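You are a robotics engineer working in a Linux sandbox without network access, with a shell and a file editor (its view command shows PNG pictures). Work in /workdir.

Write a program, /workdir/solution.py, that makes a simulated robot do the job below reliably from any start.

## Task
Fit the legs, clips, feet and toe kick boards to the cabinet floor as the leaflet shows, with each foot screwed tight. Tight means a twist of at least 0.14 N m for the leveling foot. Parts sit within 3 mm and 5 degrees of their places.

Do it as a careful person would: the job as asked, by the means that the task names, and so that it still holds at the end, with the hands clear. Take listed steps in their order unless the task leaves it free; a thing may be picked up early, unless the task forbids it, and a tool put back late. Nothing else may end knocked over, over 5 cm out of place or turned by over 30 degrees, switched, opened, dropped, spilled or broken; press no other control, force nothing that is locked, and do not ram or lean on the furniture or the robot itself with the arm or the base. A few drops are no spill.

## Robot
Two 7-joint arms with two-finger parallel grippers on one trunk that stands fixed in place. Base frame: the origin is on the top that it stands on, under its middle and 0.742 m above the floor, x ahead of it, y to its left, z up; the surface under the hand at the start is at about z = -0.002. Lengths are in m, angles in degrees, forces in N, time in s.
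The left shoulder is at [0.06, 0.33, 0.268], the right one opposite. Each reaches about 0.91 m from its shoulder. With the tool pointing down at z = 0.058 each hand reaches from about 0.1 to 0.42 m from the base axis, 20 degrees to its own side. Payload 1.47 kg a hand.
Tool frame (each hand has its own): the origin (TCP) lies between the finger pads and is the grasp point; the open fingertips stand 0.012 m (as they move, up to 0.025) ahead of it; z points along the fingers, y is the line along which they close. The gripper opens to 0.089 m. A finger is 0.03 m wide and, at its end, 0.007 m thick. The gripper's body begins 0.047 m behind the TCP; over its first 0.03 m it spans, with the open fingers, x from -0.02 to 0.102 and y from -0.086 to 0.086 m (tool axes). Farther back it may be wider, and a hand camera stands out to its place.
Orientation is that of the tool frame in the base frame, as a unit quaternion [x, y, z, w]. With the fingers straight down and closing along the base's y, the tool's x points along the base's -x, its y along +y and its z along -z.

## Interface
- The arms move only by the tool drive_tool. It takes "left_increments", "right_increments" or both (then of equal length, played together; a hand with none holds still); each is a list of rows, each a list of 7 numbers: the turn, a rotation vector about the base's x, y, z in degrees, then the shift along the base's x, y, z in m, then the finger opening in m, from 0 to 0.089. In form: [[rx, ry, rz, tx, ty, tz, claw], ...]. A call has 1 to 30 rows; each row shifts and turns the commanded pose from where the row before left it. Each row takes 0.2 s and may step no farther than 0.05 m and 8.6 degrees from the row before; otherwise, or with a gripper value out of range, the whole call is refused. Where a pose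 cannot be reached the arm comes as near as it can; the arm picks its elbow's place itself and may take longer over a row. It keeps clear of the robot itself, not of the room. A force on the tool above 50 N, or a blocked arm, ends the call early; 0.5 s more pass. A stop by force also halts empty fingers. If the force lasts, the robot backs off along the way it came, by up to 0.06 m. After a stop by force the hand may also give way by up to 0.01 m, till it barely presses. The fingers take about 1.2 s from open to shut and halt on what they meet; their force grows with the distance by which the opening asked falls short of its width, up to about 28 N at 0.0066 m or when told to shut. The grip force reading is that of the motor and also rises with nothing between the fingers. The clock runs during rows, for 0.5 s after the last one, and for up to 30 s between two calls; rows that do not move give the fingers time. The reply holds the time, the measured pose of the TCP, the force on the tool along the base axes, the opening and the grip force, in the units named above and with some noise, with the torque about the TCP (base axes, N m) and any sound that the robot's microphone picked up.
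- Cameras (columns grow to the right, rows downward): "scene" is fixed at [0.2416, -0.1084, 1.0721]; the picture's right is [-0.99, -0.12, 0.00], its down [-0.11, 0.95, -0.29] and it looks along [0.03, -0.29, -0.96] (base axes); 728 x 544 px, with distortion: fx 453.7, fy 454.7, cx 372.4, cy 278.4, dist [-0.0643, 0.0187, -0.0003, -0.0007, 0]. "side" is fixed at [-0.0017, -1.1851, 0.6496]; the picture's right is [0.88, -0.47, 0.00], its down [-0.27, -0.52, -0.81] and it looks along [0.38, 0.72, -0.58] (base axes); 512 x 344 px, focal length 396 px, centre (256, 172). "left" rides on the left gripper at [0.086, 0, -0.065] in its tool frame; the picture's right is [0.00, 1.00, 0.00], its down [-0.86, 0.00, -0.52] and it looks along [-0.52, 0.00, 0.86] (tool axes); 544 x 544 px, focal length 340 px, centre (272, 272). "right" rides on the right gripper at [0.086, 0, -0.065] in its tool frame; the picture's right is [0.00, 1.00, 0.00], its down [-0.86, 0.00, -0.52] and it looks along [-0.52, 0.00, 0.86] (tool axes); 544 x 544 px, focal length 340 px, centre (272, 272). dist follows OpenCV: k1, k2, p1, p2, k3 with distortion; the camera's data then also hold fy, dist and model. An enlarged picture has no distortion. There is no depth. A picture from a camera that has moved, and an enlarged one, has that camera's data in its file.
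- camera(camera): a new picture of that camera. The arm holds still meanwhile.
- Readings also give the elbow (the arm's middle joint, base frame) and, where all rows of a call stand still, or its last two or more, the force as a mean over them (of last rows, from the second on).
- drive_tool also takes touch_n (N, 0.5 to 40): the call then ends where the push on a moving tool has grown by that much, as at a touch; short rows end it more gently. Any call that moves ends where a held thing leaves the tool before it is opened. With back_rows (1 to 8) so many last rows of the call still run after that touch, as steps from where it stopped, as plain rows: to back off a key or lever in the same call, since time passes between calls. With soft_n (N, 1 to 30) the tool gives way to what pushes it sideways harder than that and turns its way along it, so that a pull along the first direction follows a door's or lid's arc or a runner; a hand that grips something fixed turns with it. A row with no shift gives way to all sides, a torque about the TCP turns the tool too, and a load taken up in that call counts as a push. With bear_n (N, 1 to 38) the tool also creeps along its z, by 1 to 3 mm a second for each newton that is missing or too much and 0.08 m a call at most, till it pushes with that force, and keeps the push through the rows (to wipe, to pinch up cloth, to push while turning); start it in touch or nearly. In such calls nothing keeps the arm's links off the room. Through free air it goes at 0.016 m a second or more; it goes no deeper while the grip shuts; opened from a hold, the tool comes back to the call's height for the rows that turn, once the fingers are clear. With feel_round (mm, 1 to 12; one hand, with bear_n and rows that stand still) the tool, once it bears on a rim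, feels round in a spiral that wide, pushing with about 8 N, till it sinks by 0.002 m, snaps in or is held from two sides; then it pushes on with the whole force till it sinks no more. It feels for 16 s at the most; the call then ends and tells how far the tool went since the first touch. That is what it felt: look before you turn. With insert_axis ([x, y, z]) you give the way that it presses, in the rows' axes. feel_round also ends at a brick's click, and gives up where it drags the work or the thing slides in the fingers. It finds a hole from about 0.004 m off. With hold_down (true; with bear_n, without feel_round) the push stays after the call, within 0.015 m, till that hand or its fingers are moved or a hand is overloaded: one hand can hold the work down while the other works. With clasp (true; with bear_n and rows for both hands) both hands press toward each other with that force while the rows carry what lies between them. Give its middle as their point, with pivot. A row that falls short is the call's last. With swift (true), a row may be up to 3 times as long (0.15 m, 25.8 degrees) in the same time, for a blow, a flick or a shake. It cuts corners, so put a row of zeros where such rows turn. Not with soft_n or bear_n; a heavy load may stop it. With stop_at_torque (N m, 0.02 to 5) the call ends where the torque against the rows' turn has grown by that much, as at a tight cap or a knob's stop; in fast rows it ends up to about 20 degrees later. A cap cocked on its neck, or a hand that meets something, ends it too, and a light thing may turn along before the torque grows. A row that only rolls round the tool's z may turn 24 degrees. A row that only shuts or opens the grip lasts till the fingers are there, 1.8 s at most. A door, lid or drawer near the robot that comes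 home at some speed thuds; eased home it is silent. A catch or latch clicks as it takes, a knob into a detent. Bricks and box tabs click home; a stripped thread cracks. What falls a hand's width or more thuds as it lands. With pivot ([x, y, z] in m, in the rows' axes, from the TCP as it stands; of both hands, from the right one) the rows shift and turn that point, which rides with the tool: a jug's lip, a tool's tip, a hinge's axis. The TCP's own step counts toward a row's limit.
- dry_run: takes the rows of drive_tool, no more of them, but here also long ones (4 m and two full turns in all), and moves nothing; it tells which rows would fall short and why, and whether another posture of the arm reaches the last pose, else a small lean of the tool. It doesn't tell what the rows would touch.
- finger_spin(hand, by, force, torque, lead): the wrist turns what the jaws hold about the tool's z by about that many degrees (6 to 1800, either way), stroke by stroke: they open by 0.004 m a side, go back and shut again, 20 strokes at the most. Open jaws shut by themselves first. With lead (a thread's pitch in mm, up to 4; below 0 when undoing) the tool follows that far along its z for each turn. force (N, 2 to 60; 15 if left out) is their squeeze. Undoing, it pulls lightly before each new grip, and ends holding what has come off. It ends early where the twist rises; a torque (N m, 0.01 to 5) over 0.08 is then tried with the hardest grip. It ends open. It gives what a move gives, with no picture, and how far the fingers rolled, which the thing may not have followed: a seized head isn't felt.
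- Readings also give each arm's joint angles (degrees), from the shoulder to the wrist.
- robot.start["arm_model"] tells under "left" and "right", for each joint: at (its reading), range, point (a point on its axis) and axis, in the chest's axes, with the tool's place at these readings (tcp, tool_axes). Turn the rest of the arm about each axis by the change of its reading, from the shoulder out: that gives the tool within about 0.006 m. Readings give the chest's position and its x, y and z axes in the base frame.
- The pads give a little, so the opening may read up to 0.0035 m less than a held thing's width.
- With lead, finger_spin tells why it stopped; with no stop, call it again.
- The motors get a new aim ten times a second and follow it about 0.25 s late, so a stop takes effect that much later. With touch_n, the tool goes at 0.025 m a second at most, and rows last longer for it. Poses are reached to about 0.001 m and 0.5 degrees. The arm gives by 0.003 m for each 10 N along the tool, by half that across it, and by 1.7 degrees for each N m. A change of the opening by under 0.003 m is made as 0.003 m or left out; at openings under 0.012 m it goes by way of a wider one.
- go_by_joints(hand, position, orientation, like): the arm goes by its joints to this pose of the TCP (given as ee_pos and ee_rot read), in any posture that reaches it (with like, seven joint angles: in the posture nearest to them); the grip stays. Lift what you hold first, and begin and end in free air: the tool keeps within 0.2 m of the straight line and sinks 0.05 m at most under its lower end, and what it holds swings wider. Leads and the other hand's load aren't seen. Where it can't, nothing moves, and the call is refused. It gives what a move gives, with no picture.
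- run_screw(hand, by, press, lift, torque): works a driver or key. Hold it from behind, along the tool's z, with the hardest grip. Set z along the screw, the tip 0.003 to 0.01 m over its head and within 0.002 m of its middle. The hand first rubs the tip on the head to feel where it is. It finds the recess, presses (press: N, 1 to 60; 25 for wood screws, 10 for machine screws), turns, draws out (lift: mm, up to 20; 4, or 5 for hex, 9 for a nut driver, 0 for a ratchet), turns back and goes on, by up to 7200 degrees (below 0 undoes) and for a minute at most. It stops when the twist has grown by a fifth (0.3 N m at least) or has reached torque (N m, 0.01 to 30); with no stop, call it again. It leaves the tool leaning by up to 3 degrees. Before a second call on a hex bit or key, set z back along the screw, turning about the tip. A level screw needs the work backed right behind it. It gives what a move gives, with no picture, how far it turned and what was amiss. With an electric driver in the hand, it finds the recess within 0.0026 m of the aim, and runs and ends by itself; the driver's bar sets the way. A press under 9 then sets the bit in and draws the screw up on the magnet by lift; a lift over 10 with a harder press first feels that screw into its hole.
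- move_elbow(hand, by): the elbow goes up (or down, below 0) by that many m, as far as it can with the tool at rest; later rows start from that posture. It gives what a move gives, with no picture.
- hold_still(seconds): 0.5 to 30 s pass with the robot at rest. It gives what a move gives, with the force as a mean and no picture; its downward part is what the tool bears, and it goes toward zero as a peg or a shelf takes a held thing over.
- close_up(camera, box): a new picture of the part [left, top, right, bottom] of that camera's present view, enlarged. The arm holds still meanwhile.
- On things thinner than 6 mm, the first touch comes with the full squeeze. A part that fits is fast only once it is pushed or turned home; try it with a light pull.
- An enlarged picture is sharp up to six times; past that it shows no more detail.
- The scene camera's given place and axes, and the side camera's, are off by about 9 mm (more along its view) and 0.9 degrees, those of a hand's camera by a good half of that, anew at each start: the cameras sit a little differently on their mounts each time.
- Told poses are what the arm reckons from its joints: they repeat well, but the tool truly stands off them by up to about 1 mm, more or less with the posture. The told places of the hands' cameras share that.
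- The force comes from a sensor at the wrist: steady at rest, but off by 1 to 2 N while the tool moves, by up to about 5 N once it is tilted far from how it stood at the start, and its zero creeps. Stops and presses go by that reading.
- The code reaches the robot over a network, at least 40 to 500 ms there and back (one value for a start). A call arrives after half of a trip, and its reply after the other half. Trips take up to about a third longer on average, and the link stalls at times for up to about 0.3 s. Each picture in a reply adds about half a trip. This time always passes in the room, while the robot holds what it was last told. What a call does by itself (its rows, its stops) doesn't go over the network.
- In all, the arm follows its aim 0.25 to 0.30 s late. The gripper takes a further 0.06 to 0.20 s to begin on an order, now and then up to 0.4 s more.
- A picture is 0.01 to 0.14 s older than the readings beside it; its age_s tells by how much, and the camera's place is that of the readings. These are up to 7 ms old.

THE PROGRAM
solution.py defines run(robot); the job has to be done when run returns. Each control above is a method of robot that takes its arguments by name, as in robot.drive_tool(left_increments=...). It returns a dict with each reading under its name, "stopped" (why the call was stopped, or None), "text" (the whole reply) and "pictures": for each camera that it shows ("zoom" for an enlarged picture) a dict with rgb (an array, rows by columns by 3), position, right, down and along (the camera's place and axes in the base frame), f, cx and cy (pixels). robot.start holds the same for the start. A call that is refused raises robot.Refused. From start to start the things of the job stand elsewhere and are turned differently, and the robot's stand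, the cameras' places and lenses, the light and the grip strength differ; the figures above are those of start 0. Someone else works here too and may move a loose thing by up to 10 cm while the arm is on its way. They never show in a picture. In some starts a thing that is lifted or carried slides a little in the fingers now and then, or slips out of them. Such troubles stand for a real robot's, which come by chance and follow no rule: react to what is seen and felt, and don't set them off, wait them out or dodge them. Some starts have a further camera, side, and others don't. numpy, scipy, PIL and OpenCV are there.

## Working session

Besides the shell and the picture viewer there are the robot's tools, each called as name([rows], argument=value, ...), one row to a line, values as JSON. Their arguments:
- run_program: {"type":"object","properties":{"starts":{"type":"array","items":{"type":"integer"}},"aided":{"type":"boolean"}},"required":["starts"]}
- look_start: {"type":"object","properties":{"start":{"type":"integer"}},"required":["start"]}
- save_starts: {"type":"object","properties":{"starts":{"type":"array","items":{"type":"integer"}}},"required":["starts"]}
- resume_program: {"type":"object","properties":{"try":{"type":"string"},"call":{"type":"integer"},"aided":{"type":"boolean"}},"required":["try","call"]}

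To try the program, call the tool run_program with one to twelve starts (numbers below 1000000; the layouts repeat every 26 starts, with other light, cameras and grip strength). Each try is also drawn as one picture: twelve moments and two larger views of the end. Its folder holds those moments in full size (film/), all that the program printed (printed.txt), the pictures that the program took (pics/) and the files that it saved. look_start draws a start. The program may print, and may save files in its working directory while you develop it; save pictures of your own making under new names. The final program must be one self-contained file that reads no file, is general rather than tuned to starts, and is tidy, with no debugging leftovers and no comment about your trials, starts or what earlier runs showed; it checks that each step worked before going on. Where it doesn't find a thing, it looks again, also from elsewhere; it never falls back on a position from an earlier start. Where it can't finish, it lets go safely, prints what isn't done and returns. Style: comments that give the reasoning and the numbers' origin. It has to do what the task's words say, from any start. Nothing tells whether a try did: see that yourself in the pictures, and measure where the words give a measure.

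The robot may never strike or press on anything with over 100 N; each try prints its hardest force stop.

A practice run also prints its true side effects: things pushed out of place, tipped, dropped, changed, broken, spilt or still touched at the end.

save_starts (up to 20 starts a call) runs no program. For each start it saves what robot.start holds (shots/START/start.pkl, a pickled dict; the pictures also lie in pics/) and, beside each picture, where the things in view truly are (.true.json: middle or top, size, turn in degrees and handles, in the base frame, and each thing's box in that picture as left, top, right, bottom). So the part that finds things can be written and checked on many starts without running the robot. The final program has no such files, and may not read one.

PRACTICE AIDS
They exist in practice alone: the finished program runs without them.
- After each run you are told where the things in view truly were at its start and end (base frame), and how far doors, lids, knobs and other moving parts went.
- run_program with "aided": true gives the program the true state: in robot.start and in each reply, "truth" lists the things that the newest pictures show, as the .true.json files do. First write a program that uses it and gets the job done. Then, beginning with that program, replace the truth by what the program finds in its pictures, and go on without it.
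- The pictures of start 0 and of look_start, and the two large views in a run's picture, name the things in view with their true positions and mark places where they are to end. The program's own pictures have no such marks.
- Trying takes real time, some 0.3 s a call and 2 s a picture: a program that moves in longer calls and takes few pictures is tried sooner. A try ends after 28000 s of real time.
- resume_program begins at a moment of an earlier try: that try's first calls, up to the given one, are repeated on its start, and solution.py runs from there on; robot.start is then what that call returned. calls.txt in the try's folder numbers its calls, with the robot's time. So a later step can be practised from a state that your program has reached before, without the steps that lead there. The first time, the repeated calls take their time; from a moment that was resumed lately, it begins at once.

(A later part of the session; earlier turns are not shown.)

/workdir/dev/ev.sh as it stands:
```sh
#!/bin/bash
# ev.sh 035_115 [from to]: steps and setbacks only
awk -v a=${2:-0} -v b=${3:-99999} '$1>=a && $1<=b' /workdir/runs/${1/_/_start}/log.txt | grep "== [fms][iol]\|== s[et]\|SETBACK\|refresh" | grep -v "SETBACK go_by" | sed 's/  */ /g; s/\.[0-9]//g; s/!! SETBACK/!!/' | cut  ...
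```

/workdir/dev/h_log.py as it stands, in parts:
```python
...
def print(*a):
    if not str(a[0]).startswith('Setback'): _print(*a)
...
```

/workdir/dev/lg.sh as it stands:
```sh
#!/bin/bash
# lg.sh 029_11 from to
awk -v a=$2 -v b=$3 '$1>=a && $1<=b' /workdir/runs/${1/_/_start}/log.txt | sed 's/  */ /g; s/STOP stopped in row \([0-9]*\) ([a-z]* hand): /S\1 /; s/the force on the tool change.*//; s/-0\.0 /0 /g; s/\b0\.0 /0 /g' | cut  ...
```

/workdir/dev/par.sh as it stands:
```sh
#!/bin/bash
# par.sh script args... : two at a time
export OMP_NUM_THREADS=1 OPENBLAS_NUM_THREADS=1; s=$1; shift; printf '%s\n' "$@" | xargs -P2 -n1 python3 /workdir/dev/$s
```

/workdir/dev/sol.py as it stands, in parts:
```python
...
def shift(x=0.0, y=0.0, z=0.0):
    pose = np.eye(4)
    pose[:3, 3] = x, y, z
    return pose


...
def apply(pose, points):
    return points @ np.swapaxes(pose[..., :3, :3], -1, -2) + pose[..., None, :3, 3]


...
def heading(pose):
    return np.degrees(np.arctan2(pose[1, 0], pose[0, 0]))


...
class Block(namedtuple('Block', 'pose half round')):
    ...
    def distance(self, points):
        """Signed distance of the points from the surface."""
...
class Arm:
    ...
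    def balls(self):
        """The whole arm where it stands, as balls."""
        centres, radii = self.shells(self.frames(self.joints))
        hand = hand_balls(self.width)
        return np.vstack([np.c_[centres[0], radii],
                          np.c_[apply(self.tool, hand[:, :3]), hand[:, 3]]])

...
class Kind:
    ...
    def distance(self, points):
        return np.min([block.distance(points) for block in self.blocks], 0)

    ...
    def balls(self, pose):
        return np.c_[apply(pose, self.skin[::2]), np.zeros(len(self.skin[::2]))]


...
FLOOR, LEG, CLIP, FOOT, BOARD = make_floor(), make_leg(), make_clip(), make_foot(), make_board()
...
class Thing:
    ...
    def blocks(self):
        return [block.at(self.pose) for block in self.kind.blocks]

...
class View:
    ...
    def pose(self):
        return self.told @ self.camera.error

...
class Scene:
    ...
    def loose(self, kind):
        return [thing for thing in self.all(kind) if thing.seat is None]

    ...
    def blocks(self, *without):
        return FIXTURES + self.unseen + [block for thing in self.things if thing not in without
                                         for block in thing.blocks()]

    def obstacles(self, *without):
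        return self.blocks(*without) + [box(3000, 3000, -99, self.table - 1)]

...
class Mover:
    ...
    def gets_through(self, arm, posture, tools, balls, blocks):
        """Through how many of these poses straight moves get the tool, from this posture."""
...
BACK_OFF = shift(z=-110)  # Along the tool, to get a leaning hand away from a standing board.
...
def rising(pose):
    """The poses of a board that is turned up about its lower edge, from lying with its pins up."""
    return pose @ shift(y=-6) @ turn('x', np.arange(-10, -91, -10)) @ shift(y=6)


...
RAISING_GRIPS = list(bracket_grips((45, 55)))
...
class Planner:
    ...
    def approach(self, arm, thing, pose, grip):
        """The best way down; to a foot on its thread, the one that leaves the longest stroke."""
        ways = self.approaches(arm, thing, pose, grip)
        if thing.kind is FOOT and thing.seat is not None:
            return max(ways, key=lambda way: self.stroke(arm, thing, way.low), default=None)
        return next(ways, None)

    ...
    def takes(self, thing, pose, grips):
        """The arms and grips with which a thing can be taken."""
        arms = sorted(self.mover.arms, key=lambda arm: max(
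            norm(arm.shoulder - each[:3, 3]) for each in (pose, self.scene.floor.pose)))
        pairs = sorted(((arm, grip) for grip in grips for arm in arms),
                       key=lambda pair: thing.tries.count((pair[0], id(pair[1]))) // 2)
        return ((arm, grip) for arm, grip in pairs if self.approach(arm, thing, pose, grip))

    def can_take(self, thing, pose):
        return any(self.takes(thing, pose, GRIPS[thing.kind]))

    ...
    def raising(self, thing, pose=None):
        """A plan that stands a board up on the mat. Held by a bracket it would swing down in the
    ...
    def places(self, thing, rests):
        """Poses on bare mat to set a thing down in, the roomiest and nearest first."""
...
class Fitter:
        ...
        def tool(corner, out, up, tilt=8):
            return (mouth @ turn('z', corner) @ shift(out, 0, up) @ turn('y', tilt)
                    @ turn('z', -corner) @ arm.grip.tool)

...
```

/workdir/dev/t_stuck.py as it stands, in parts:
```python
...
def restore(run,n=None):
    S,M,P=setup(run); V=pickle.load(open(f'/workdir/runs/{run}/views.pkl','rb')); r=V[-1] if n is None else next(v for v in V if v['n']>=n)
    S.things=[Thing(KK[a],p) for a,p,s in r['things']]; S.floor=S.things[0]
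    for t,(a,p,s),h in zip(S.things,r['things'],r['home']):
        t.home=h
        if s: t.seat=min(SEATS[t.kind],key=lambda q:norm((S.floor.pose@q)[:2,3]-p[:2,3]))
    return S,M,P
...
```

run_program(starts=[209,210,211,214,215,217,219,220,222,225], aided=true)

```text
start 209: the program ran to its end; ended at 1288 s after 648 calls; force stops 0; side effects: none; picture: runs/041_start209/film.png
truly, at the start (base frame, m): cabinet floor middle [0.274, -0.309, 0.015], turned -3.0 degrees; cabinet leg middle [0.302, 0.004, 0.038], turned -173.0 degrees; toe kick clip middle [0.263, -0.684, 0.002], turned 4.0 degrees; cabinet leg middle [0.102, 0.011, 0.038], turned -59.0 degrees; toe kick clip middle [0.493, -0.669, 0.002], turned -75.0 degrees; cabinet leg middle [0.054, -0.211, 0.038], turned 177.0 degrees; toe kick clip middle [0.198, -0.651, 0.002], turned 11.0 degrees; cabinet leg middle [0.465, -0.252, 0.038], turned 105.0 degrees; toe kick clip middle [0.189, -0.767, 0.002], turned -50.0 degrees; toe kick board middle [0.272, -0.137, 0.045], turned -172.0 degrees; toe kick board middle [0.373, -0.493, 0.045], turned 14.0 degrees; leveling foot middle [0.505, -0.607, 0.01], turned -108.0 degrees; leveling foot middle [0.195, -0.501, 0.013], turned 165.0 degrees; leveling foot middle [0.355, -0.658, 0.013], turned 85.0 degrees; leveling foot middle [0.451, -0.744, 0.013], turned 77.0 degrees; leaflet middle [0.583, -0.062, 0.128], turned 96.0 degrees
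truly, at the end (base frame, m): cabinet floor middle [0.304, -0.318, 0.015], turned -4.0 degrees; cabinet leg middle [0.397, -0.273, 0.059], turned -5.0 degrees; toe kick clip middle [0.219, -0.249, 0.041], turned 175.0 degrees; cabinet leg middle [0.218, -0.259, 0.059], turned -5.0 degrees; toe kick clip middle [0.209, -0.374, 0.041], turned -5.0 degrees; cabinet leg middle [0.21, -0.364, 0.059], turned 85.0 degrees; toe kick clip middle [0.389, -0.387, 0.041], turned -5.0 degrees; cabinet leg middle [0.39, -0.377, 0.059], turned 175.0 degrees; toe kick clip middle [0.398, -0.262, 0.041], turned 175.0 degrees; toe kick board middle [0.296, -0.413, 0.058], turned -4.0 degrees; toe kick board middle [0.31, -0.225, 0.058], turned 176.0 degrees; leveling foot middle [0.21, -0.364, 0.098], turned -145.0 degrees; leveling foot middle [0.39, -0.377, 0.098], turned 65.0 degrees; leveling foot middle [0.397, -0.273, 0.098], turned 32.0 degrees; leveling foot middle [0.218, -0.259, 0.098], turned 68.0 degrees
All parts are fitted.

start 210: the program ran to its end; ended at 1479 s after 733 calls; force stops 0; side effects: none; picture: runs/041_start210/film.png
truly, at the start (base frame, m): cabinet floor middle [0.369, -0.144, 0.013], turned -88.0 degrees; cabinet leg middle [0.155, 0.224, 0.036], turned -50.0 degrees; toe kick clip middle [0.357, -0.544, 0.0], turned -15.0 degrees; cabinet leg middle [0.087, 0.058, 0.036], turned 39.0 degrees; toe kick clip middle [0.195, -0.341, 0.0], turned 5.0 degrees; cabinet leg middle [0.351, 0.222, 0.036], turned -164.0 degrees; toe kick clip middle [0.449, -0.585, 0.0], turned 111.0 degrees; cabinet leg middle [0.438, 0.213, 0.036], turned 113.0 degrees; toe kick clip middle [0.5, -0.494, 0.0], turned 11.0 degrees; toe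 kick board middle [0.333, 0.09, 0.043], turned 170.0 degrees; toe kick board middle [0.371, -0.312, 0.043], turned 5.0 degrees; leveling foot middle [0.214, -0.55, 0.011], turned -36.0 degrees; leveling foot middle [0.187, -0.109, 0.011], turned -137.0 degrees; leveling foot middle [0.412, -0.367, 0.015], turned 5.0 degrees; leveling foot middle [0.494, -0.41, 0.016], turned -84.0 degrees; leaflet middle [0.584, 0.102, 0.126], turned 95.0 degrees
truly, at the end (base frame, m): cabinet floor middle [0.371, -0.143, 0.013], turned -88.0 degrees; cabinet leg middle [0.317, -0.055, 0.057], turned 90.0 degrees; toe kick clip middle [0.436, -0.231, 0.039], turned 91.0 degrees; cabinet leg middle [0.322, -0.235, 0.057], turned 91.0 degrees; toe kick clip middle [0.306, -0.055, 0.039], turned -90.0 degrees; cabinet leg middle [0.421, -0.052, 0.057], turned -89.0 degrees; toe kick clip middle [0.431, -0.052, 0.039], turned 91.0 degrees; cabinet leg middle [0.426, -0.232, 0.057], turned 1.0 degrees; toe kick clip middle [0.312, -0.235, 0.039], turned -89.0 degrees; toe kick board middle [0.466, -0.14, 0.056], turned 92.0 degrees; toe kick board middle [0.278, -0.146, 0.056], turned -88.0 degrees; leveling foot middle [0.421, -0.052, 0.096], turned 141.0 degrees; leveling foot middle [0.426, -0.232, 0.096], turned 173.0 degrees; leveling foot middle [0.317, -0.055, 0.096], turned 70.0 degrees; leveling foot middle [0.322, -0.235, 0.096], turned -176.0 degrees; short brown tile middle [0.176, 0.524, -0.002], turned -88.0 degrees
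All parts are fitted.

start 211: the program ran to its end; ended at 1195 s after 604 calls; force stops 0; side effects: none; picture: runs/041_start211/film.png
truly, at the start (base frame, m): cabinet floor middle [0.359, -0.209, 0.016], turned -91.0 degrees; cabinet leg middle [0.18, -0.141, 0.039], turned -175.0 degrees; toe kick clip middle [0.192, -0.62, 0.003], turned 81.0 degrees; cabinet leg middle [0.093, -0.131, 0.039], turned -32.0 degrees; toe kick clip middle [0.171, -0.301, 0.003], turned 94.0 degrees; cabinet leg middle [0.314, 0.187, 0.039], turned 39.0 degrees; toe kick clip middle [0.301, -0.672, 0.003], turned 111.0 degrees; cabinet leg middle [0.086, 0.098, 0.039], turned 170.0 degrees; toe kick clip middle [0.275, -0.596, 0.003], turned -99.0 degrees; toe kick board middle [0.314, 0.017, 0.046], turned -165.0 degrees; toe kick board middle [0.359, -0.404, 0.046], turned -2.0 degrees; leveling foot middle [0.076, -0.458, 0.014], turned -165.0 degrees; leveling foot middle [0.47, -0.598, 0.014], turned -12.0 degrees; leveling foot middle [0.189, -0.479, 0.014], turned 92.0 degrees; leveling foot middle [0.473, -0.496, 0.019], turned -83.0 degrees; leaflet middle [0.589, 0.001, 0.129], turned 93.0 degrees
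truly, at the end (base frame, m): cabinet floor middle [0.361, -0.206, 0.016], turned -91.0 degrees; cabinet leg middle [0.308, -0.295, 0.06], turned 178.0 degrees; toe kick clip middle [0.297, -0.295, 0.042], turned -92.0 degrees; cabinet leg middle [0.31, -0.116, 0.06], turned -2.0 degrees; toe kick clip middle [0.425, -0.117, 0.042], turned 89.0 degrees; cabinet leg middle [0.412, -0.297, 0.06], turned 89.0 degrees; toe kick clip middle [0.3, -0.115, 0.042], turned -92.0 degrees; cabinet leg middle [0.415, -0.117, 0.06], turned 179.0 degrees; toe kick clip middle [0.422, -0.297, 0.042], turned 89.0 degrees; toe kick board middle [0.268, -0.205, 0.059], turned -90.0 degrees; toe kick board middle [0.456, -0.208, 0.059], turned 89.0 degrees; leveling foot middle [0.412, -0.297, 0.099], turned 116.0 degrees; leveling foot middle [0.31, -0.116, 0.099], turned 162.0 degrees; leveling foot middle [0.308, -0.295, 0.099], turned 100.0 degrees; leveling foot middle [0.415, -0.117, 0.099], turned 2.0 degrees
All parts are fitted.

start 214: the program ran to its end; ended at 1259 s after 620 calls; force stops 0; side effects: none; picture: runs/041_start214/film.png
truly, at the start (base frame, m): cabinet floor middle [0.373, -0.313, 0.019], turned -85.0 degrees; cabinet leg middle [0.145, -0.06, 0.042], turned -62.0 degrees; toe kick clip middle [0.221, -0.796, 0.006], turned -30.0 degrees; cabinet leg middle [0.279, 0.089, 0.042], turned -28.0 degrees; toe kick clip middle [0.316, -0.742, 0.006], turned 140.0 degrees; cabinet leg middle [0.087, -0.238, 0.042], turned -145.0 degrees; toe kick clip middle [0.133, -0.522, 0.006], turned -101.0 degrees; cabinet leg middle [0.096, -0.132, 0.042], turned 118.0 degrees; toe kick clip middle [0.435, -0.787, 0.006], turned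 68.0 degrees; toe kick board middle [0.339, -0.15, 0.049], turned -173.0 degrees; toe kick board middle [0.38, -0.555, 0.049], turned -3.0 degrees; leveling foot middle [0.147, -0.447, 0.017], turned -112.0 degrees; leveling foot middle [0.456, -0.709, 0.017], turned 97.0 degrees; leveling foot middle [0.16, -0.717, 0.017], turned 25.0 degrees; leveling foot middle [0.491, -0.627, 0.022], turned -85.0 degrees; leaflet middle [0.588, -0.116, 0.132], turned 95.0 degrees
truly, at the end (base frame, m): cabinet floor middle [0.375, -0.313, 0.019], turned -85.0 degrees; cabinet leg middle [0.434, -0.398, 0.063], turned 5.0 degrees; toe kick clip middle [0.43, -0.218, 0.046], turned 94.0 degrees; cabinet leg middle [0.33, -0.407, 0.063], turned 4.0 degrees; toe kick clip middle [0.306, -0.228, 0.046], turned -86.0 degrees; cabinet leg middle [0.316, -0.227, 0.063], turned 94.0 degrees; toe kick clip middle [0.32, -0.407, 0.046], turned -86.0 degrees; cabinet leg middle [0.419, -0.219, 0.063], turned -176.0 degrees; toe kick clip middle [0.445, -0.397, 0.046], turned 95.0 degrees; toe kick board middle [0.469, -0.304, 0.062], turned 95.0 degrees; toe kick board middle [0.282, -0.319, 0.062], turned -85.0 degrees; leveling foot middle [0.434, -0.398, 0.102], turned -172.0 degrees; leveling foot middle [0.419, -0.219, 0.102], turned -130.0 degrees; leveling foot middle [0.33, -0.407, 0.102], turned -156.0 degrees; leveling foot middle [0.316, -0.227, 0.102], turned 138.0 degrees
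All parts are fitted.

start 215: the program ran to its end; ended at 1622 s after 670 calls; force stops 0; side effects: none; picture: runs/041_start215/film.png
truly, at the start (base frame, m): cabinet floor middle [0.335, -0.095, 0.017], turned -86.0 degrees; cabinet leg middle [0.16, -0.141, 0.04], turned -57.0 degrees; toe kick clip middle [0.341, -0.548, 0.005], turned -170.0 degrees; cabinet leg middle [0.336, 0.173, 0.04], turned 120.0 degrees; toe kick clip middle [0.214, -0.534, 0.005], turned -49.0 degrees; cabinet leg middle [0.339, 0.247, 0.04], turned 132.0 degrees; toe kick clip middle [0.408, -0.53, 0.005], turned 101.0 degrees; cabinet leg middle [0.151, 0.139, 0.04], turned -25.0 degrees; toe kick clip middle [0.481, -0.458, 0.005], turned -2.0 degrees; toe kick board middle [0.314, 0.1, 0.048], turned -176.0 degrees; toe kick board middle [0.301, -0.28, 0.048], turned 12.0 degrees; leveling foot middle [0.095, -0.52, 0.015], turned -91.0 degrees; leveling foot middle [0.416, -0.456, 0.015], turned 4.0 degrees; leveling foot middle [0.167, -0.412, 0.013], turned -34.0 degrees; leveling foot middle [0.421, -0.391, 0.02], turned -84.0 degrees; leaflet middle [0.559, 0.123, 0.131], turned 97.0 degrees
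truly, at the end (base frame, m): cabinet floor middle [0.336, -0.095, 0.017], turned -86.0 degrees; cabinet leg middle [0.394, -0.181, 0.061], turned 3.0 degrees; toe kick clip middle [0.392, -0.001, 0.044], turned 93.0 degrees; cabinet leg middle [0.278, -0.009, 0.061], turned 95.0 degrees; toe kick clip middle [0.405, -0.181, 0.045], turned 93.0 degrees; cabinet leg middle [0.291, -0.189, 0.061], turned -176.0 degrees; toe kick clip middle [0.28, -0.189, 0.044], turned -86.0 degrees; cabinet leg middle [0.382, -0.002, 0.061], turned -87.0 degrees; toe kick clip middle [0.268, -0.01, 0.044], turned -85.0 degrees; toe kick board middle [0.429, -0.09, 0.061], turned 94.0 degrees; toe kick board middle [0.243, -0.103, 0.061], turned -86.0 degrees; leveling foot middle [0.394, -0.181, 0.101], turned 41.0 degrees; leveling foot middle [0.382, -0.002, 0.101], turned 92.0 degrees; leveling foot middle [0.278, -0.009, 0.101], turned 167.0 degrees; leveling foot middle [0.291, -0.189, 0.101], turned -87.0 degrees
All parts are fitted.

start 217: the program ran to its end; ended at 1746 s after 871 calls; force stops 0; side effects: none; picture: runs/041_start217/film.png
truly, at the start (base frame, m): cabinet floor middle [0.327, 0.033, 0.012], turned -89.0 degrees; cabinet leg middle [0.093, -0.027, 0.035], turned -45.0 degrees; toe kick clip middle [0.115, -0.218, -0.001], turned -63.0 degrees; cabinet leg middle [0.202, 0.351, 0.035], turned 89.0 degrees; toe kick clip middle [0.365, -0.418, -0.001], turned 90.0 degrees; cabinet leg middle [0.323, 0.476, 0.035], turned -90.0 degrees; toe kick clip middle [0.323, -0.324, -0.001], turned 97.0 degrees; cabinet leg middle [0.133, 0.185, 0.035], turned -6.0 degrees; toe kick clip middle [0.202, -0.398, -0.001], turned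 119.0 degrees; toe kick board middle [0.342, 0.257, 0.042], turned 178.0 degrees; toe kick board middle [0.329, -0.164, 0.042], turned 3.0 degrees; leveling foot middle [0.127, -0.103, 0.01], turned 0.0 degrees; leveling foot middle [0.448, -0.419, 0.01], turned -50.0 degrees; leveling foot middle [0.382, -0.26, 0.015], turned -89.0 degrees; leveling foot middle [0.447, -0.196, 0.014], turned -176.0 degrees; leaflet middle [0.606, -0.208, 0.125], turned -85.0 degrees
truly, at the end (base frame, m): cabinet floor middle [0.278, 0.009, 0.012], turned -88.0 degrees; cabinet leg middle [0.332, -0.079, 0.056], turned -89.0 degrees; toe kick clip middle [0.338, 0.101, 0.038], turned 91.0 degrees; cabinet leg middle [0.228, -0.082, 0.056], turned -180.0 degrees; toe kick clip middle [0.218, -0.082, 0.038], turned -89.0 degrees; cabinet leg middle [0.327, 0.101, 0.056], turned 1.0 degrees; toe kick clip middle [0.213, 0.098, 0.038], turned -90.0 degrees; cabinet leg middle [0.223, 0.098, 0.056], turned -90.0 degrees; toe kick clip middle [0.343, -0.079, 0.038], turned 91.0 degrees; toe kick board middle [0.339, 0.208, 0.004], turned 171.0 degrees; toe kick board middle [0.372, 0.013, 0.055], turned 92.0 degrees; leveling foot middle [0.332, -0.079, 0.095], turned -92.0 degrees; leveling foot middle [0.327, 0.101, 0.095], turned 50.0 degrees; leveling foot middle [0.228, -0.082, 0.095], turned -81.0 degrees; leveling foot middle [0.223, 0.098, 0.095], turned 140.0 degrees; short brown tile middle [0.217, 0.696, -0.003], turned -92.0 degrees
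Not fitted: board (1 of them).

start 219: the program ran to its end; ended at 1247 s after 622 calls; force stops 0; side effects: none; picture: runs/041_start219/film.png
truly, at the start (base frame, m): cabinet floor middle [0.313, -0.028, 0.013], turned -81.0 degrees; cabinet leg middle [0.073, 0.059, 0.036], turned -161.0 degrees; toe kick clip middle [0.147, -0.419, 0.0], turned -46.0 degrees; cabinet leg middle [0.192, 0.234, 0.036], turned 36.0 degrees; toe kick clip middle [0.131, -0.498, 0.0], turned -83.0 degrees; cabinet leg middle [0.288, 0.409, 0.036], turned -116.0 degrees; toe kick clip middle [0.41, -0.476, 0.0], turned -64.0 degrees; cabinet leg middle [0.326, 0.25, 0.036], turned 170.0 degrees; toe kick clip middle [0.454, -0.391, 0.0], turned -8.0 degrees; toe kick board middle [0.295, 0.148, 0.043], turned -179.0 degrees; toe kick board middle [0.353, -0.219, 0.043], turned 5.0 degrees; leveling foot middle [0.312, -0.435, 0.011], turned 9.0 degrees; leveling foot middle [0.153, -0.183, 0.011], turned 3.0 degrees; leveling foot middle [0.289, -0.508, 0.011], turned 120.0 degrees; leveling foot middle [0.373, -0.362, 0.008], turned -67.0 degrees; leaflet middle [0.608, -0.278, 0.126], turned -84.0 degrees
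truly, at the end (base frame, m): cabinet floor middle [0.314, -0.028, 0.013], turned -81.0 degrees; cabinet leg middle [0.276, -0.124, 0.057], turned -173.0 degrees; toe kick clip middle [0.239, 0.052, 0.039], turned -82.0 degrees; cabinet leg middle [0.249, 0.053, 0.057], turned -83.0 degrees; toe kick clip middle [0.39, -0.107, 0.039], turned 97.0 degrees; cabinet leg middle [0.352, 0.07, 0.057], turned -82.0 degrees; toe kick clip middle [0.266, -0.126, 0.039], turned -82.0 degrees; cabinet leg middle [0.379, -0.108, 0.057], turned -82.0 degrees; toe kick clip middle [0.362, 0.071, 0.039], turned 98.0 degrees; toe kick board middle [0.407, -0.014, 0.056], turned 99.0 degrees; toe kick board middle [0.222, -0.041, 0.056], turned -81.0 degrees; leveling foot middle [0.352, 0.07, 0.096], turned -167.0 degrees; leveling foot middle [0.379, -0.108, 0.096], turned -98.0 degrees; leveling foot middle [0.276, -0.124, 0.096], turned 111.0 degrees; leveling foot middle [0.249, 0.053, 0.096], turned 98.0 degrees; short brown tile middle [0.159, 0.617, -0.002], turned -88.0 degrees
All parts are fitted.

start 220: the program ran to its end; ended at 1146 s after 588 calls; force stops 0; side effects: none; picture: runs/041_start220/film.png
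truly, at the start (base frame, m): cabinet floor middle [0.342, -0.355, 0.013], turned -83.0 degrees; cabinet leg middle [0.147, -0.269, 0.036], turned -149.0 degrees; toe kick clip middle [0.115, -0.593, 0.0], turned 12.0 degrees; cabinet leg middle [0.301, 0.075, 0.036], turned -73.0 degrees; toe kick clip middle [0.347, -0.772, 0.0], turned -12.0 degrees; cabinet leg middle [0.231, -0.043, 0.036], turned -93.0 degrees; toe kick clip middle [0.407, -0.718, 0.0], turned 7.0 degrees; cabinet leg middle [0.08, -0.141, 0.036], turned -155.0 degrees; toe kick clip middle [0.483, -0.695, 0.0], turned -10.0 degrees; toe kick board middle [0.288, -0.15, 0.043], turned 180.0 degrees; toe kick board middle [0.346, -0.53, 0.043], turned 9.0 degrees; leveling foot middle [0.179, -0.451, 0.011], turned -44.0 degrees; leveling foot middle [0.475, -0.788, 0.011], turned 90.0 degrees; leveling foot middle [0.139, -0.814, 0.011], turned 34.0 degrees; leveling foot middle [0.264, -0.768, 0.011], turned 29.0 degrees; leaflet middle [0.568, -0.106, 0.126], turned 96.0 degrees
truly, at the end (base frame, m): cabinet floor middle [0.343, -0.355, 0.013], turned -83.0 degrees; cabinet leg middle [0.303, -0.45, 0.057], turned -84.0 degrees; toe kick clip middle [0.417, -0.436, 0.04], turned 97.0 degrees; cabinet leg middle [0.281, -0.272, 0.057], turned 6.0 degrees; toe kick clip middle [0.292, -0.451, 0.039], turned -84.0 degrees; cabinet leg middle [0.406, -0.438, 0.057], turned -83.0 degrees; toe kick clip middle [0.395, -0.258, 0.04], turned 96.0 degrees; cabinet leg middle [0.384, -0.259, 0.057], turned 96.0 degrees; toe kick clip middle [0.271, -0.273, 0.04], turned -84.0 degrees; toe kick board middle [0.25, -0.364, 0.056], turned -83.0 degrees; toe kick board middle [0.438, -0.343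, 0.056], turned 97.0 degrees; leveling foot middle [0.406, -0.438, 0.096], turned 138.0 degrees; leveling foot middle [0.384, -0.259, 0.096], turned -13.0 degrees; leveling foot middle [0.303, -0.45, 0.096], turned -146.0 degrees; leveling foot middle [0.281, -0.272, 0.096], turned 29.0 degrees
All parts are fitted.

start 222: the program ran to its end; ended at 1546 s after 659 calls; force stops 0; side effects: none; picture: runs/041_start222/film.png
truly, at the start (base frame, m): cabinet floor middle [0.352, -0.035, 0.016], turned -88.0 degrees; cabinet leg middle [0.049, 0.124, 0.039], turned 10.0 degrees; toe kick clip middle [0.131, -0.418, 0.004], turned -78.0 degrees; cabinet leg middle [0.344, 0.304, 0.039], turned 158.0 degrees; toe kick clip middle [0.317, -0.422, 0.004], turned 81.0 degrees; cabinet leg middle [0.411, 0.332, 0.039], turned 21.0 degrees; toe kick clip middle [0.251, -0.504, 0.004], turned 158.0 degrees; cabinet leg middle [0.127, 0.164, 0.039], turned 86.0 degrees; toe kick clip middle [0.441, -0.516, 0.004], turned 159.0 degrees; toe kick board middle [0.33, 0.14, 0.047], turned -174.0 degrees; toe kick board middle [0.274, -0.218, 0.047], turned 4.0 degrees; leveling foot middle [0.131, -0.153, 0.014], turned -48.0 degrees; leveling foot middle [0.287, -0.322, 0.019], turned -92.0 degrees; leveling foot middle [0.385, -0.285, 0.012], turned 70.0 degrees; leveling foot middle [0.408, -0.435, 0.014], turned -63.0 degrees; foot holder middle [0.323, -0.323, 0.01], turned -92.0 degrees
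truly, at the end (base frame, m): cabinet floor middle [0.352, -0.035, 0.016], turned -88.0 degrees; cabinet leg middle [0.303, -0.127, 0.06], turned 90.0 degrees; toe kick clip middle [0.287, 0.053, 0.043], turned -90.0 degrees; cabinet leg middle [0.401, 0.057, 0.06], turned -180.0 degrees; toe kick clip middle [0.293, -0.127, 0.043], turned -90.0 degrees; cabinet leg middle [0.297, 0.053, 0.06], turned 0.0 degrees; toe kick clip middle [0.418, -0.123, 0.043], turned 91.0 degrees; cabinet leg middle [0.407, -0.123, 0.06], turned 0.0 degrees; toe kick clip middle [0.412, 0.057, 0.043], turned 90.0 degrees; toe kick board middle [0.447, -0.033, 0.06], turned 92.0 degrees; toe kick board middle [0.258, -0.037, 0.06], turned -88.0 degrees; leveling foot middle [0.407, -0.123, 0.099], turned 173.0 degrees; leveling foot middle [0.401, 0.057, 0.099], turned 94.0 degrees; leveling foot middle [0.297, 0.053, 0.099], turned -1.0 degrees; leveling foot middle [0.303, -0.127, 0.099], turned 24.0 degrees; short brown tile middle [0.186, 0.604, 0.002], turned -90.0 degrees
All parts are fitted.

start 225: the program ran to its end; ended at 1293 s after 668 calls; force stops 0; side effects: none; picture: runs/041_start225/film.png
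truly, at the start (base frame, m): cabinet floor middle [0.297, -0.338, 0.012], turned -5.0 degrees; cabinet leg middle [0.216, -0.046, 0.035], turned 12.0 degrees; toe kick clip middle [0.446, -0.765, -0.001], turned -12.0 degrees; cabinet leg middle [0.198, -0.16, 0.035], turned -104.0 degrees; toe kick clip middle [0.276, -0.78, -0.001], turned 81.0 degrees; cabinet leg middle [0.318, -0.027, 0.035], turned -140.0 degrees; toe kick clip middle [0.368, -0.716, -0.001], turned 7.0 degrees; cabinet leg middle [0.415, -0.063, 0.035], turned -74.0 degrees; toe kick clip middle [0.294, -0.703, -0.001], turned 174.0 degrees; toe kick board middle [0.294, 0.096, 0.037], turned -26.0 degrees; toe kick board middle [0.318, -0.538, 0.042], turned -4.0 degrees; leveling foot middle [0.159, -0.726, 0.01], turned 16.0 degrees; leveling foot middle [0.074, -0.657, 0.01], turned -131.0 degrees; leveling foot middle [0.439, -0.653, 0.007], turned 74.0 degrees; leveling foot middle [0.057, -0.462, 0.01], turned -170.0 degrees; leaflet middle [0.559, -0.106, 0.125], turned 93.0 degrees
truly, at the end (base frame, m): cabinet floor middle [0.312, -0.34, 0.012], turned -5.0 degrees; cabinet leg middle [0.226, -0.281, 0.056], turned -97.0 degrees; toe kick clip middle [0.228, -0.27, 0.039], turned 173.0 degrees; cabinet leg middle [0.397, -0.4, 0.056], turned -6.0 degrees; toe kick clip middle [0.407, -0.286, 0.039], turned 174.0 degrees; cabinet leg middle [0.217, -0.385, 0.056], turned -96.0 degrees; toe kick clip middle [0.216, -0.395, 0.039], turned -6.0 degrees; cabinet leg middle [0.406, -0.297, 0.056], turned -6.0 degrees; toe kick clip middle [0.396, -0.411, 0.039], turned -6.0 degrees; toe kick board middle [0.32, -0.247, 0.055], turned 175.0 degrees; toe kick board middle [0.302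, -0.435, 0.055], turned -5.0 degrees; leveling foot middle [0.406, -0.297, 0.095], turned -84.0 degrees; leveling foot middle [0.217, -0.385, 0.095], turned -142.0 degrees; leveling foot middle [0.226, -0.281, 0.095], turned -8.0 degrees; leveling foot middle [0.397, -0.4, 0.095], turned 179.0 degrees
All parts are fitted.
```

```bash
cd /workdir; for s in 209 210 211 214 215 217 219 220 222 225; do echo "-- $s"; dev/ev.sh 041_$s | grep '!!' | head -8; done; dev/ev.sh 041_217 | tail -32
```

```text
-- 209
578 !! a board slipped out of the fingers
-- 210
160 !! the right arm has no clear way
186 !! the right arm has no clear way
448 !! a foot is not where it was
592 !! it is not clear how the foot lies in the fingers
-- 211
-- 214
250 !! a clip is not where it was
-- 215
150 !! a leg slipped out of the fingers
242 !! a clip is not where it was
-- 217
110 !! a cabinet floor is not where it was
175 !! a leg is not where it was
222 !! a leg slipped out of the fingers
599 !! a foot is not where it was
639 !! a foot slipped out of the fingers
661 !! the hand has no room at the foot
693 !! it is not clear how the foot lies in the fingers
819 !! a board slipped out of the fingers
-- 219
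-- 220
-- 222
251 !! a clip is not where it was
-- 225
542 == finish left foot[325 102 91|92 t0] g0 [90 -52 86|0 t0]
592 == move_aside right foot[448 -214 14|96 t90] g37 [390 -390 -3|90 t51]
599 !! a foot is not where it was
611 refresh 4 views; gone new
611 == move_aside right foot[448 -214 14|105 t90] g37 [390 -390 -3|90 t51]
622 == set_down right [390 -390 -3|90 t51]
628 == fit_part right foot[390 -390 -3|90 t51] g0 [90 52 86|0 t0]
639 !! a foot slipped out of the fingers
652 refresh 4 views; gone new foot[387 -352 27|-180 t0]
652 == move_aside right foot[387 -352 27|-180 t0] g40 [367 -389 14|45 t90]
661 !! the hand has no room at the foot
662 == set_down right [337 -389 14|45 t90]
680 refresh 4 views; gone new
680 == fit_part right foot[340 -390 14|99 t90] g17 [90 52 86|0 t0]
693 !! it is not clear how the foot lies in the fingers
693 == set_down right [89 93 -7|0 t0]
713 refresh 4 views; gone new
713 == fit_part left foot[89 92 -7|45 t0] g0 [90 52 86|0 t0]
730 == set_in left [221 98 78|-88 t0]
735 == finish left foot[222 98 91|91 t0] g0 [90 52 86|0 t0]
782 == fit_part right board[328 -172 -3|2 t0] g0 [0 -101 18|0 t0]
800 == set_in right [379 11 10|91 t0]
807 == fit_part left board[341 264 -2|178 t0] g0 [0 101 18|180 t0]
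819 !! a board slipped out of the fingers
833 refresh 4 views; gone new board[344 248 24|171 t73]
833 !! no board can be found and reached
845 refresh 4 views; gone new board[344 247 24|171 t73]
845 !! no board can be found and reached
857 refresh 4 views; gone new board[344 248 24|171 t73]
857 !! no board can be found and reached
869 refresh 4 views; gone new board[344 247 24|171 t73]
869 !! no board can be found and reached
```

```bash
cd /workdir && dev/lg.sh 041_217 815 822 | cut -c1-170; dev/lg.sh 041_209 574 579 | cut -c1-170; dev/ev.sh 041_209 578 600; cat dev/show.py | head -30; O=1 PX=450 C=2 python3 dev/show.py 041_217:821-833
```

```text
815 l d21(0.2 -1.1 -0.5 -100.4) to5 [339.3 264.6 122.6|178.4 t0.1] F -0.4 0.4 -0.1 T0.02 w27.6 
816 confirm board True m0.65 step 0.2 0.6 0 0 0 0 true-est 1.1 -0.5 -0.7 tilt 0
817 l d9(0.2 1.7 0.2 -39.3) to5 [340.3 264.2 83.1|178.9 t0.5] F -0.7 0.5 0 T0.02 w27.6 
818 l d1(0 0 0 0.0) [341.5 264.3 83.4|178.9 t0.5] F -0.4 0.6 0.1 T0.00 w12.0 
819 l d8(0 0 0 140.0) [340.6 265.0 162.2|178.9 t0.5] F -0.6 1.0 -0.2 T0.00 w0.0 S5 the held thing left the tool; 
819 !! SETBACK a board slipped out of the fingers
820 l d1(0 0 0 0.0) [340.5 264.9 161.8|178.9 t0.5] F -0.6 0.8 -0.3 T0.01 w16.1 
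821 l d1(0 0 0 2.2) [340.3 265.1 164.0|178.9 t0.5] F -0.7 0.9 -0.3 T0.01 w16.1 
822 l go [305.9 264.3 321.2|-179.9 t0.4] F 0.2 0.6 -0.3 T0.00 w16.1 
574 r d21(0.1 -0.1 0.7 -100.5) to5 [373.6 -500.1 124.5|14.1 t0.1] F 0.7 -0.4 -0.8 T0.00 w27.7 
575 confirm board True m0.58 step -0.1 0.4 0 0 0 0 true-est 0.6 -0.8 -0.3 tilt 0
576 r d9(-0.1 0.5 0.9 -38.6) to5 [374.9 -499.4 86.9|14.1 t0.0] F 1.1 -0.4 -0.5 T0.01 w27.7 
577 r d1(0 0 0 0.0) [374.9 -499.6 86.8|14.1 t0.5] F 0.9 -0.9 -0.4 T-0.03 w12.0 
578 r d8(0 0 0 140.0) [374.3 -499.3 165.6|14.1 t0.5] F 1.2 -0.4 -0.9 T0.01 w0.0 S5 the held thing left the tool;
578 !! SETBACK a board slipped out of the fingers
579 r d1(0 0 0 0.0) [373.9 -498.9 166.0|14.1 t0.5] F 1.1 -0.5 -0.5 T0.00 w16.0 
578 !! a board slipped out of the fingers
592 refresh 4 views; gone board stand[373 -500 -4|14 t0] new board[373 -500 -0|14 t0] board stand[373 -500 -4|14 t0]
592 == fit_part right board[269 -130 0|-172 t0] g0 [0 101 18|180 t0]
import sys; sys.path.insert(0,'/workdir/dev')
from vt import *
import os
# show.py run:n1,n2 run:a-b ...  (env O=1 overlay, PX, C)
ims=[]
for a in sys.argv[1:]:
    run,ns=a.split(':'); ns=range(int(ns.split('-')[0]),int(ns.split('-')[1])+1) if '-' in ns else list(map(int,ns.split(',')))
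    for n,v in rv(run.replace('_','_start'),ns).items():
        if n in ns:
            v.camera.error=v.rec['error']; im=draw(v,v.S.things if os.environ.get('O') else []); cv2.putText(im,f'{run}:{n}',(10,50),0,1.6,(0,255,255),4); ims.append(im)
if os.path.exists('/workdir/v/a.jpg'): os.remove('/workdir/v/a.jpg')
sheet(ims,min(len(ims),int(os.environ.get('C',3))),int(os.environ.get('PX',450)))
```

View /workdir/v/a.jpg

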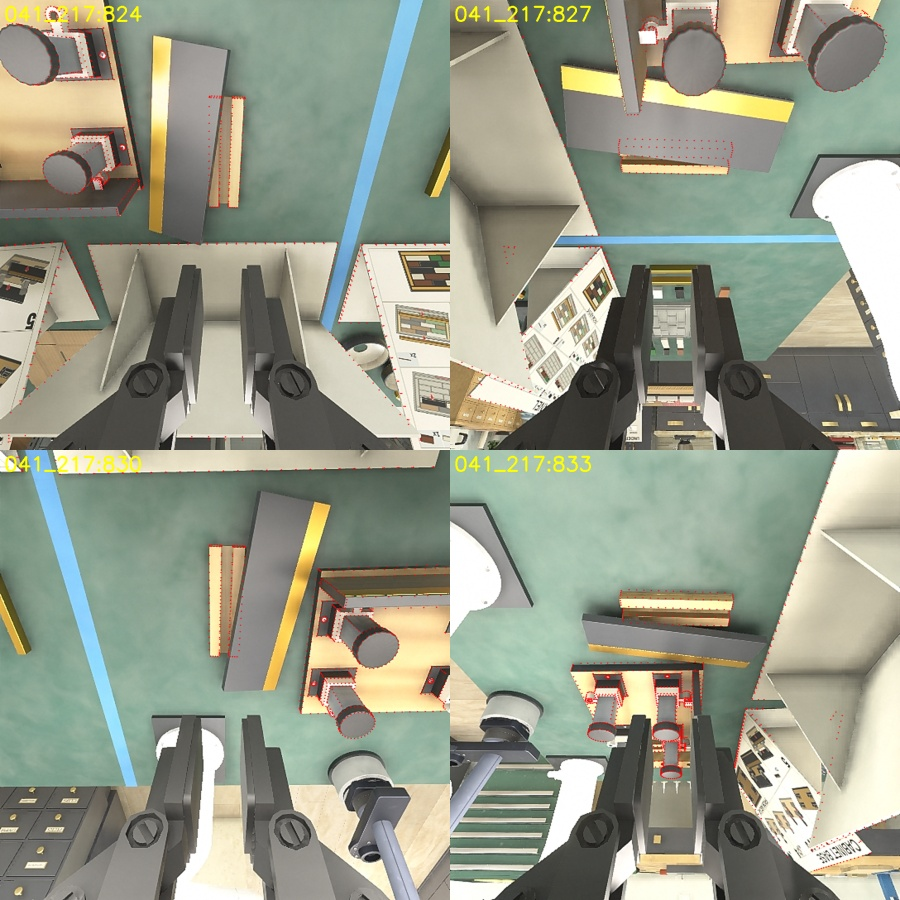

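```bash
cd /workdir && cat dev/t_stuck.py | head -20; cat > /tmp/r.py <<'EOF'
import sys; sys.path.insert(0,'/workdir/dev')
from t_stuck import *
run,n=sys.argv[1].split(':'); S,M,P=restore(run.replace('_','_start'),int(n))
if not S.loose(BOARD): S.things.append(Thing(BOARD,S.floor.pose@shift(200,0,-3)))
t=S.loose(BOARD)[-1]; t0=time.time()
G=list(P.places(t,[BOARD.layings[1]])); ok=[g for g in G if P.raising(t,g)]
print(run,'goals',len(G),'spots',len({tuple(apply(g,BOARD.middle)[0].round()) for g in G}),'raisable',[(*apply(g,BOARD.middle)[0,:2].round().astype(int).tolist(),round(heading(g))) for g in ok][:12],len(ok),'%.0fs'%(time.time()-t0))
EOF
cp /tmp/r.py dev/t_raise.py; dev/par.sh t_raise.py 037_111:734 041_217:833 041_209:592 041_210:700 041_211:570 041_214:590 041_225:640 041_220:560
```

```text
import sys; sys.path.insert(0,'/workdir/dev')
from t_plan import *
def restore(run,n=None):
    S,M,P=setup(run); V=pickle.load(open(f'/workdir/runs/{run}/views.pkl','rb')); r=V[-1] if n is None else next(v for v in V if v['n']>=n)
    S.things=[Thing(KK[a],p) for a,p,s in r['things']]; S.floor=S.things[0]
    for t,(a,p,s),h in zip(S.things,r['things'],r['home']):
        t.home=h
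        if s: t.seat=min(SEATS[t.kind],key=lambda q:norm((S.floor.pose@q)[:2,3]-p[:2,3]))
    return S,M,P
def why(S,M,P,t):
    k=t.kind; R=[]
    for i,g in enumerate(GRIPS[k]):
        for sp in np.arange(0,360,360/k.spins):
            T=t.pose@turn('z',sp)@g.tool; b=g.balls(); c=apply(T[None],b[:,:3])
            if abs(T[2,1])>.14 or T[2,2]>-.5: continue
            a1=clearance(c,b[:,3],COLUMNS)[0]-SELF_ROOM; a2=clearance(c,b[:,3],S.obstacles(t))[0]-HAND_ROOM
            o=min((o for o in S.things if o is not t),key=lambda o:clearance(c,b[:,3],o.blocks())[0])
            rr=[max(M.room(a,p,b,S.obstacles(t))) if len(p:=a.postures(T)) else -99 for a in M.arms] if min(a1,a2)>-15 else [-99,-99]
            R.append((max(rr),i,sp,a1,a2,rr,o.kind.name))
    for r in sorted(R,reverse=True)[:6]: g=GRIPS[k][r[1]]; print('g%d spin %d col %.1f blocks %.1f'%r[1:5],r[6],np.round(r[5],1),'fits',g.fits,'w',g.width,g.tool[:3,3],g.tool[:3,2])
041_217 goals 2 spots 1 raisable [(350, -357, 180)] 1 1s
037_111 goals 8 spots 4 raisable [] 0 2s
041_209 goals 10 spots 5 raisable [] 0 4s
041_210 goals 10 spots 5 raisable [] 0 3s
041_211 goals 10 spots 5 raisable [] 0 3s
041_214 goals 12 spots 6 raisable [(150, -663, 90), (150, -663, -90)] 2 3s
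041_225 goals 8 spots 4 raisable [(100, -648, 90), (100, -648, -90)] 2 2s
041_220 goals 10 spots 5 raisable [(140, -654, 90), (140, -654, -90)] 2 3s
```

```bash
cd /workdir && cat > /tmp/r.py <<'EOF'
import sys; sys.path.insert(0,'/workdir/dev')
from t_stuck import *
ims=[]
for a in sys.argv[1:]:
    run,n=a.split(':'); S,M,P=restore(run.replace('_','_start'),int(n))
    g=np.dstack(np.mgrid[600:-60:-4,800:-1000:-4,0:1]).reshape(-1,3)+[0,0,S.table+2]
    im=np.zeros((len(g),3),np.uint8)
    d=np.min([b.distance(g) for b in S.blocks()],0)
    from scipy.spatial import cKDTree
    dd,i=cKDTree(S.mat[:,:2]).query(g[:,:2]); dep=np.where(dd<8,S.mat[i,3],0)
    im[dep>10]=(0,90,0); im[dep>50]=(0,160,0); im[d<1]=(200,200,255); ims.append(im.reshape(165,450,3))
cv2.imwrite('/workdir/v/a.png',np.vstack([np.hstack(ims[:2]),np.hstack(ims[2:])]))
EOF
python3 /tmp/r.py 041_217:833 041_209:592 041_210:700 041_211:570
```

```text
(no output)
```

View /workdir/v/a.png

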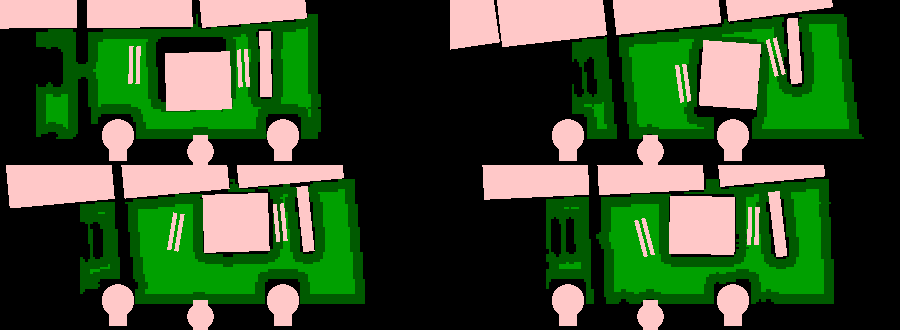

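```bash
cd /workdir && cat > /tmp/r.py <<'EOF'
import sys; sys.path.insert(0,'/workdir/dev')
from t_stuck import *
run,n=sys.argv[1].split(':'); S,M,P=restore(run.replace('_','_start'),int(n))
t=S.loose(BOARD)[-1]
print([(g.tool[0,3],g.tool[:3,0].round(1).tolist()) for g in RAISING_GRIPS])
for pose in P.places(t,[BOARD.layings[1]]):
    arc=rising(pose); o=[]
    for arm,grip in P.takes(t,pose,RAISING_GRIPS):
        tools = [*arc @ grip.tool, arc[-1] @ grip.tool @ BACK_OFF]
        o.append(arm.name[0]+str(M.gets_through(arm,P.approach(arm,t,pose,grip).low,tools,grip.balls(),S.obstacles(t))))
    print(apply(pose,BOARD.middle)[0,:2].round(),round(heading(pose)),*o,P.can_take(t,arc[-1]))
EOF
python3 /tmp/r.py 041_210:700
```

```text
[(np.float64(-90.0), [0.0, 0.7, -0.7]), (np.float64(-90.0), [0.0, -0.7, 0.7]), (np.float64(90.0), [0.0, 0.7, -0.7]), (np.float64(90.0), [0.0, -0.7, 0.7]), (np.float64(-90.0), [0.0, 0.6, -0.8]), (np.float64(-90.0), [0.0, -0.6, 0.8]), (np.float64(90.0), [0.0, 0.6, -0.8]), (np.float64(90.0), [0.0, -0.6, 0.8])]
[ 140. -104.] 90 l0 r3 l3 r1 l1 r1 l1 r2 l2 r3 l3 True
[ 140. -104.] -90 True
[160. -34.] 90 r5 l5 r5 l5 r5 l5 r3 l4 r3 l4 r4 l5 r4 l5 True
[160. -34.] -90 r7 r7 r6 r6 True
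[ 190. -534.] 0 r3 r5 r6 r2 r5 r5 True
[ 190. -534.] 180 r1 r0 r0 True
[160.  56.] 90 r7 l4 r3 l3 r6 l2 r6 l2 True
[160.  56.] -90 True
[ 310. -534.] 0 r2 r5 r5 r5 r4 r4 r4 r4 True
[ 310. -534.] 180 r2 r1 r1 True
```

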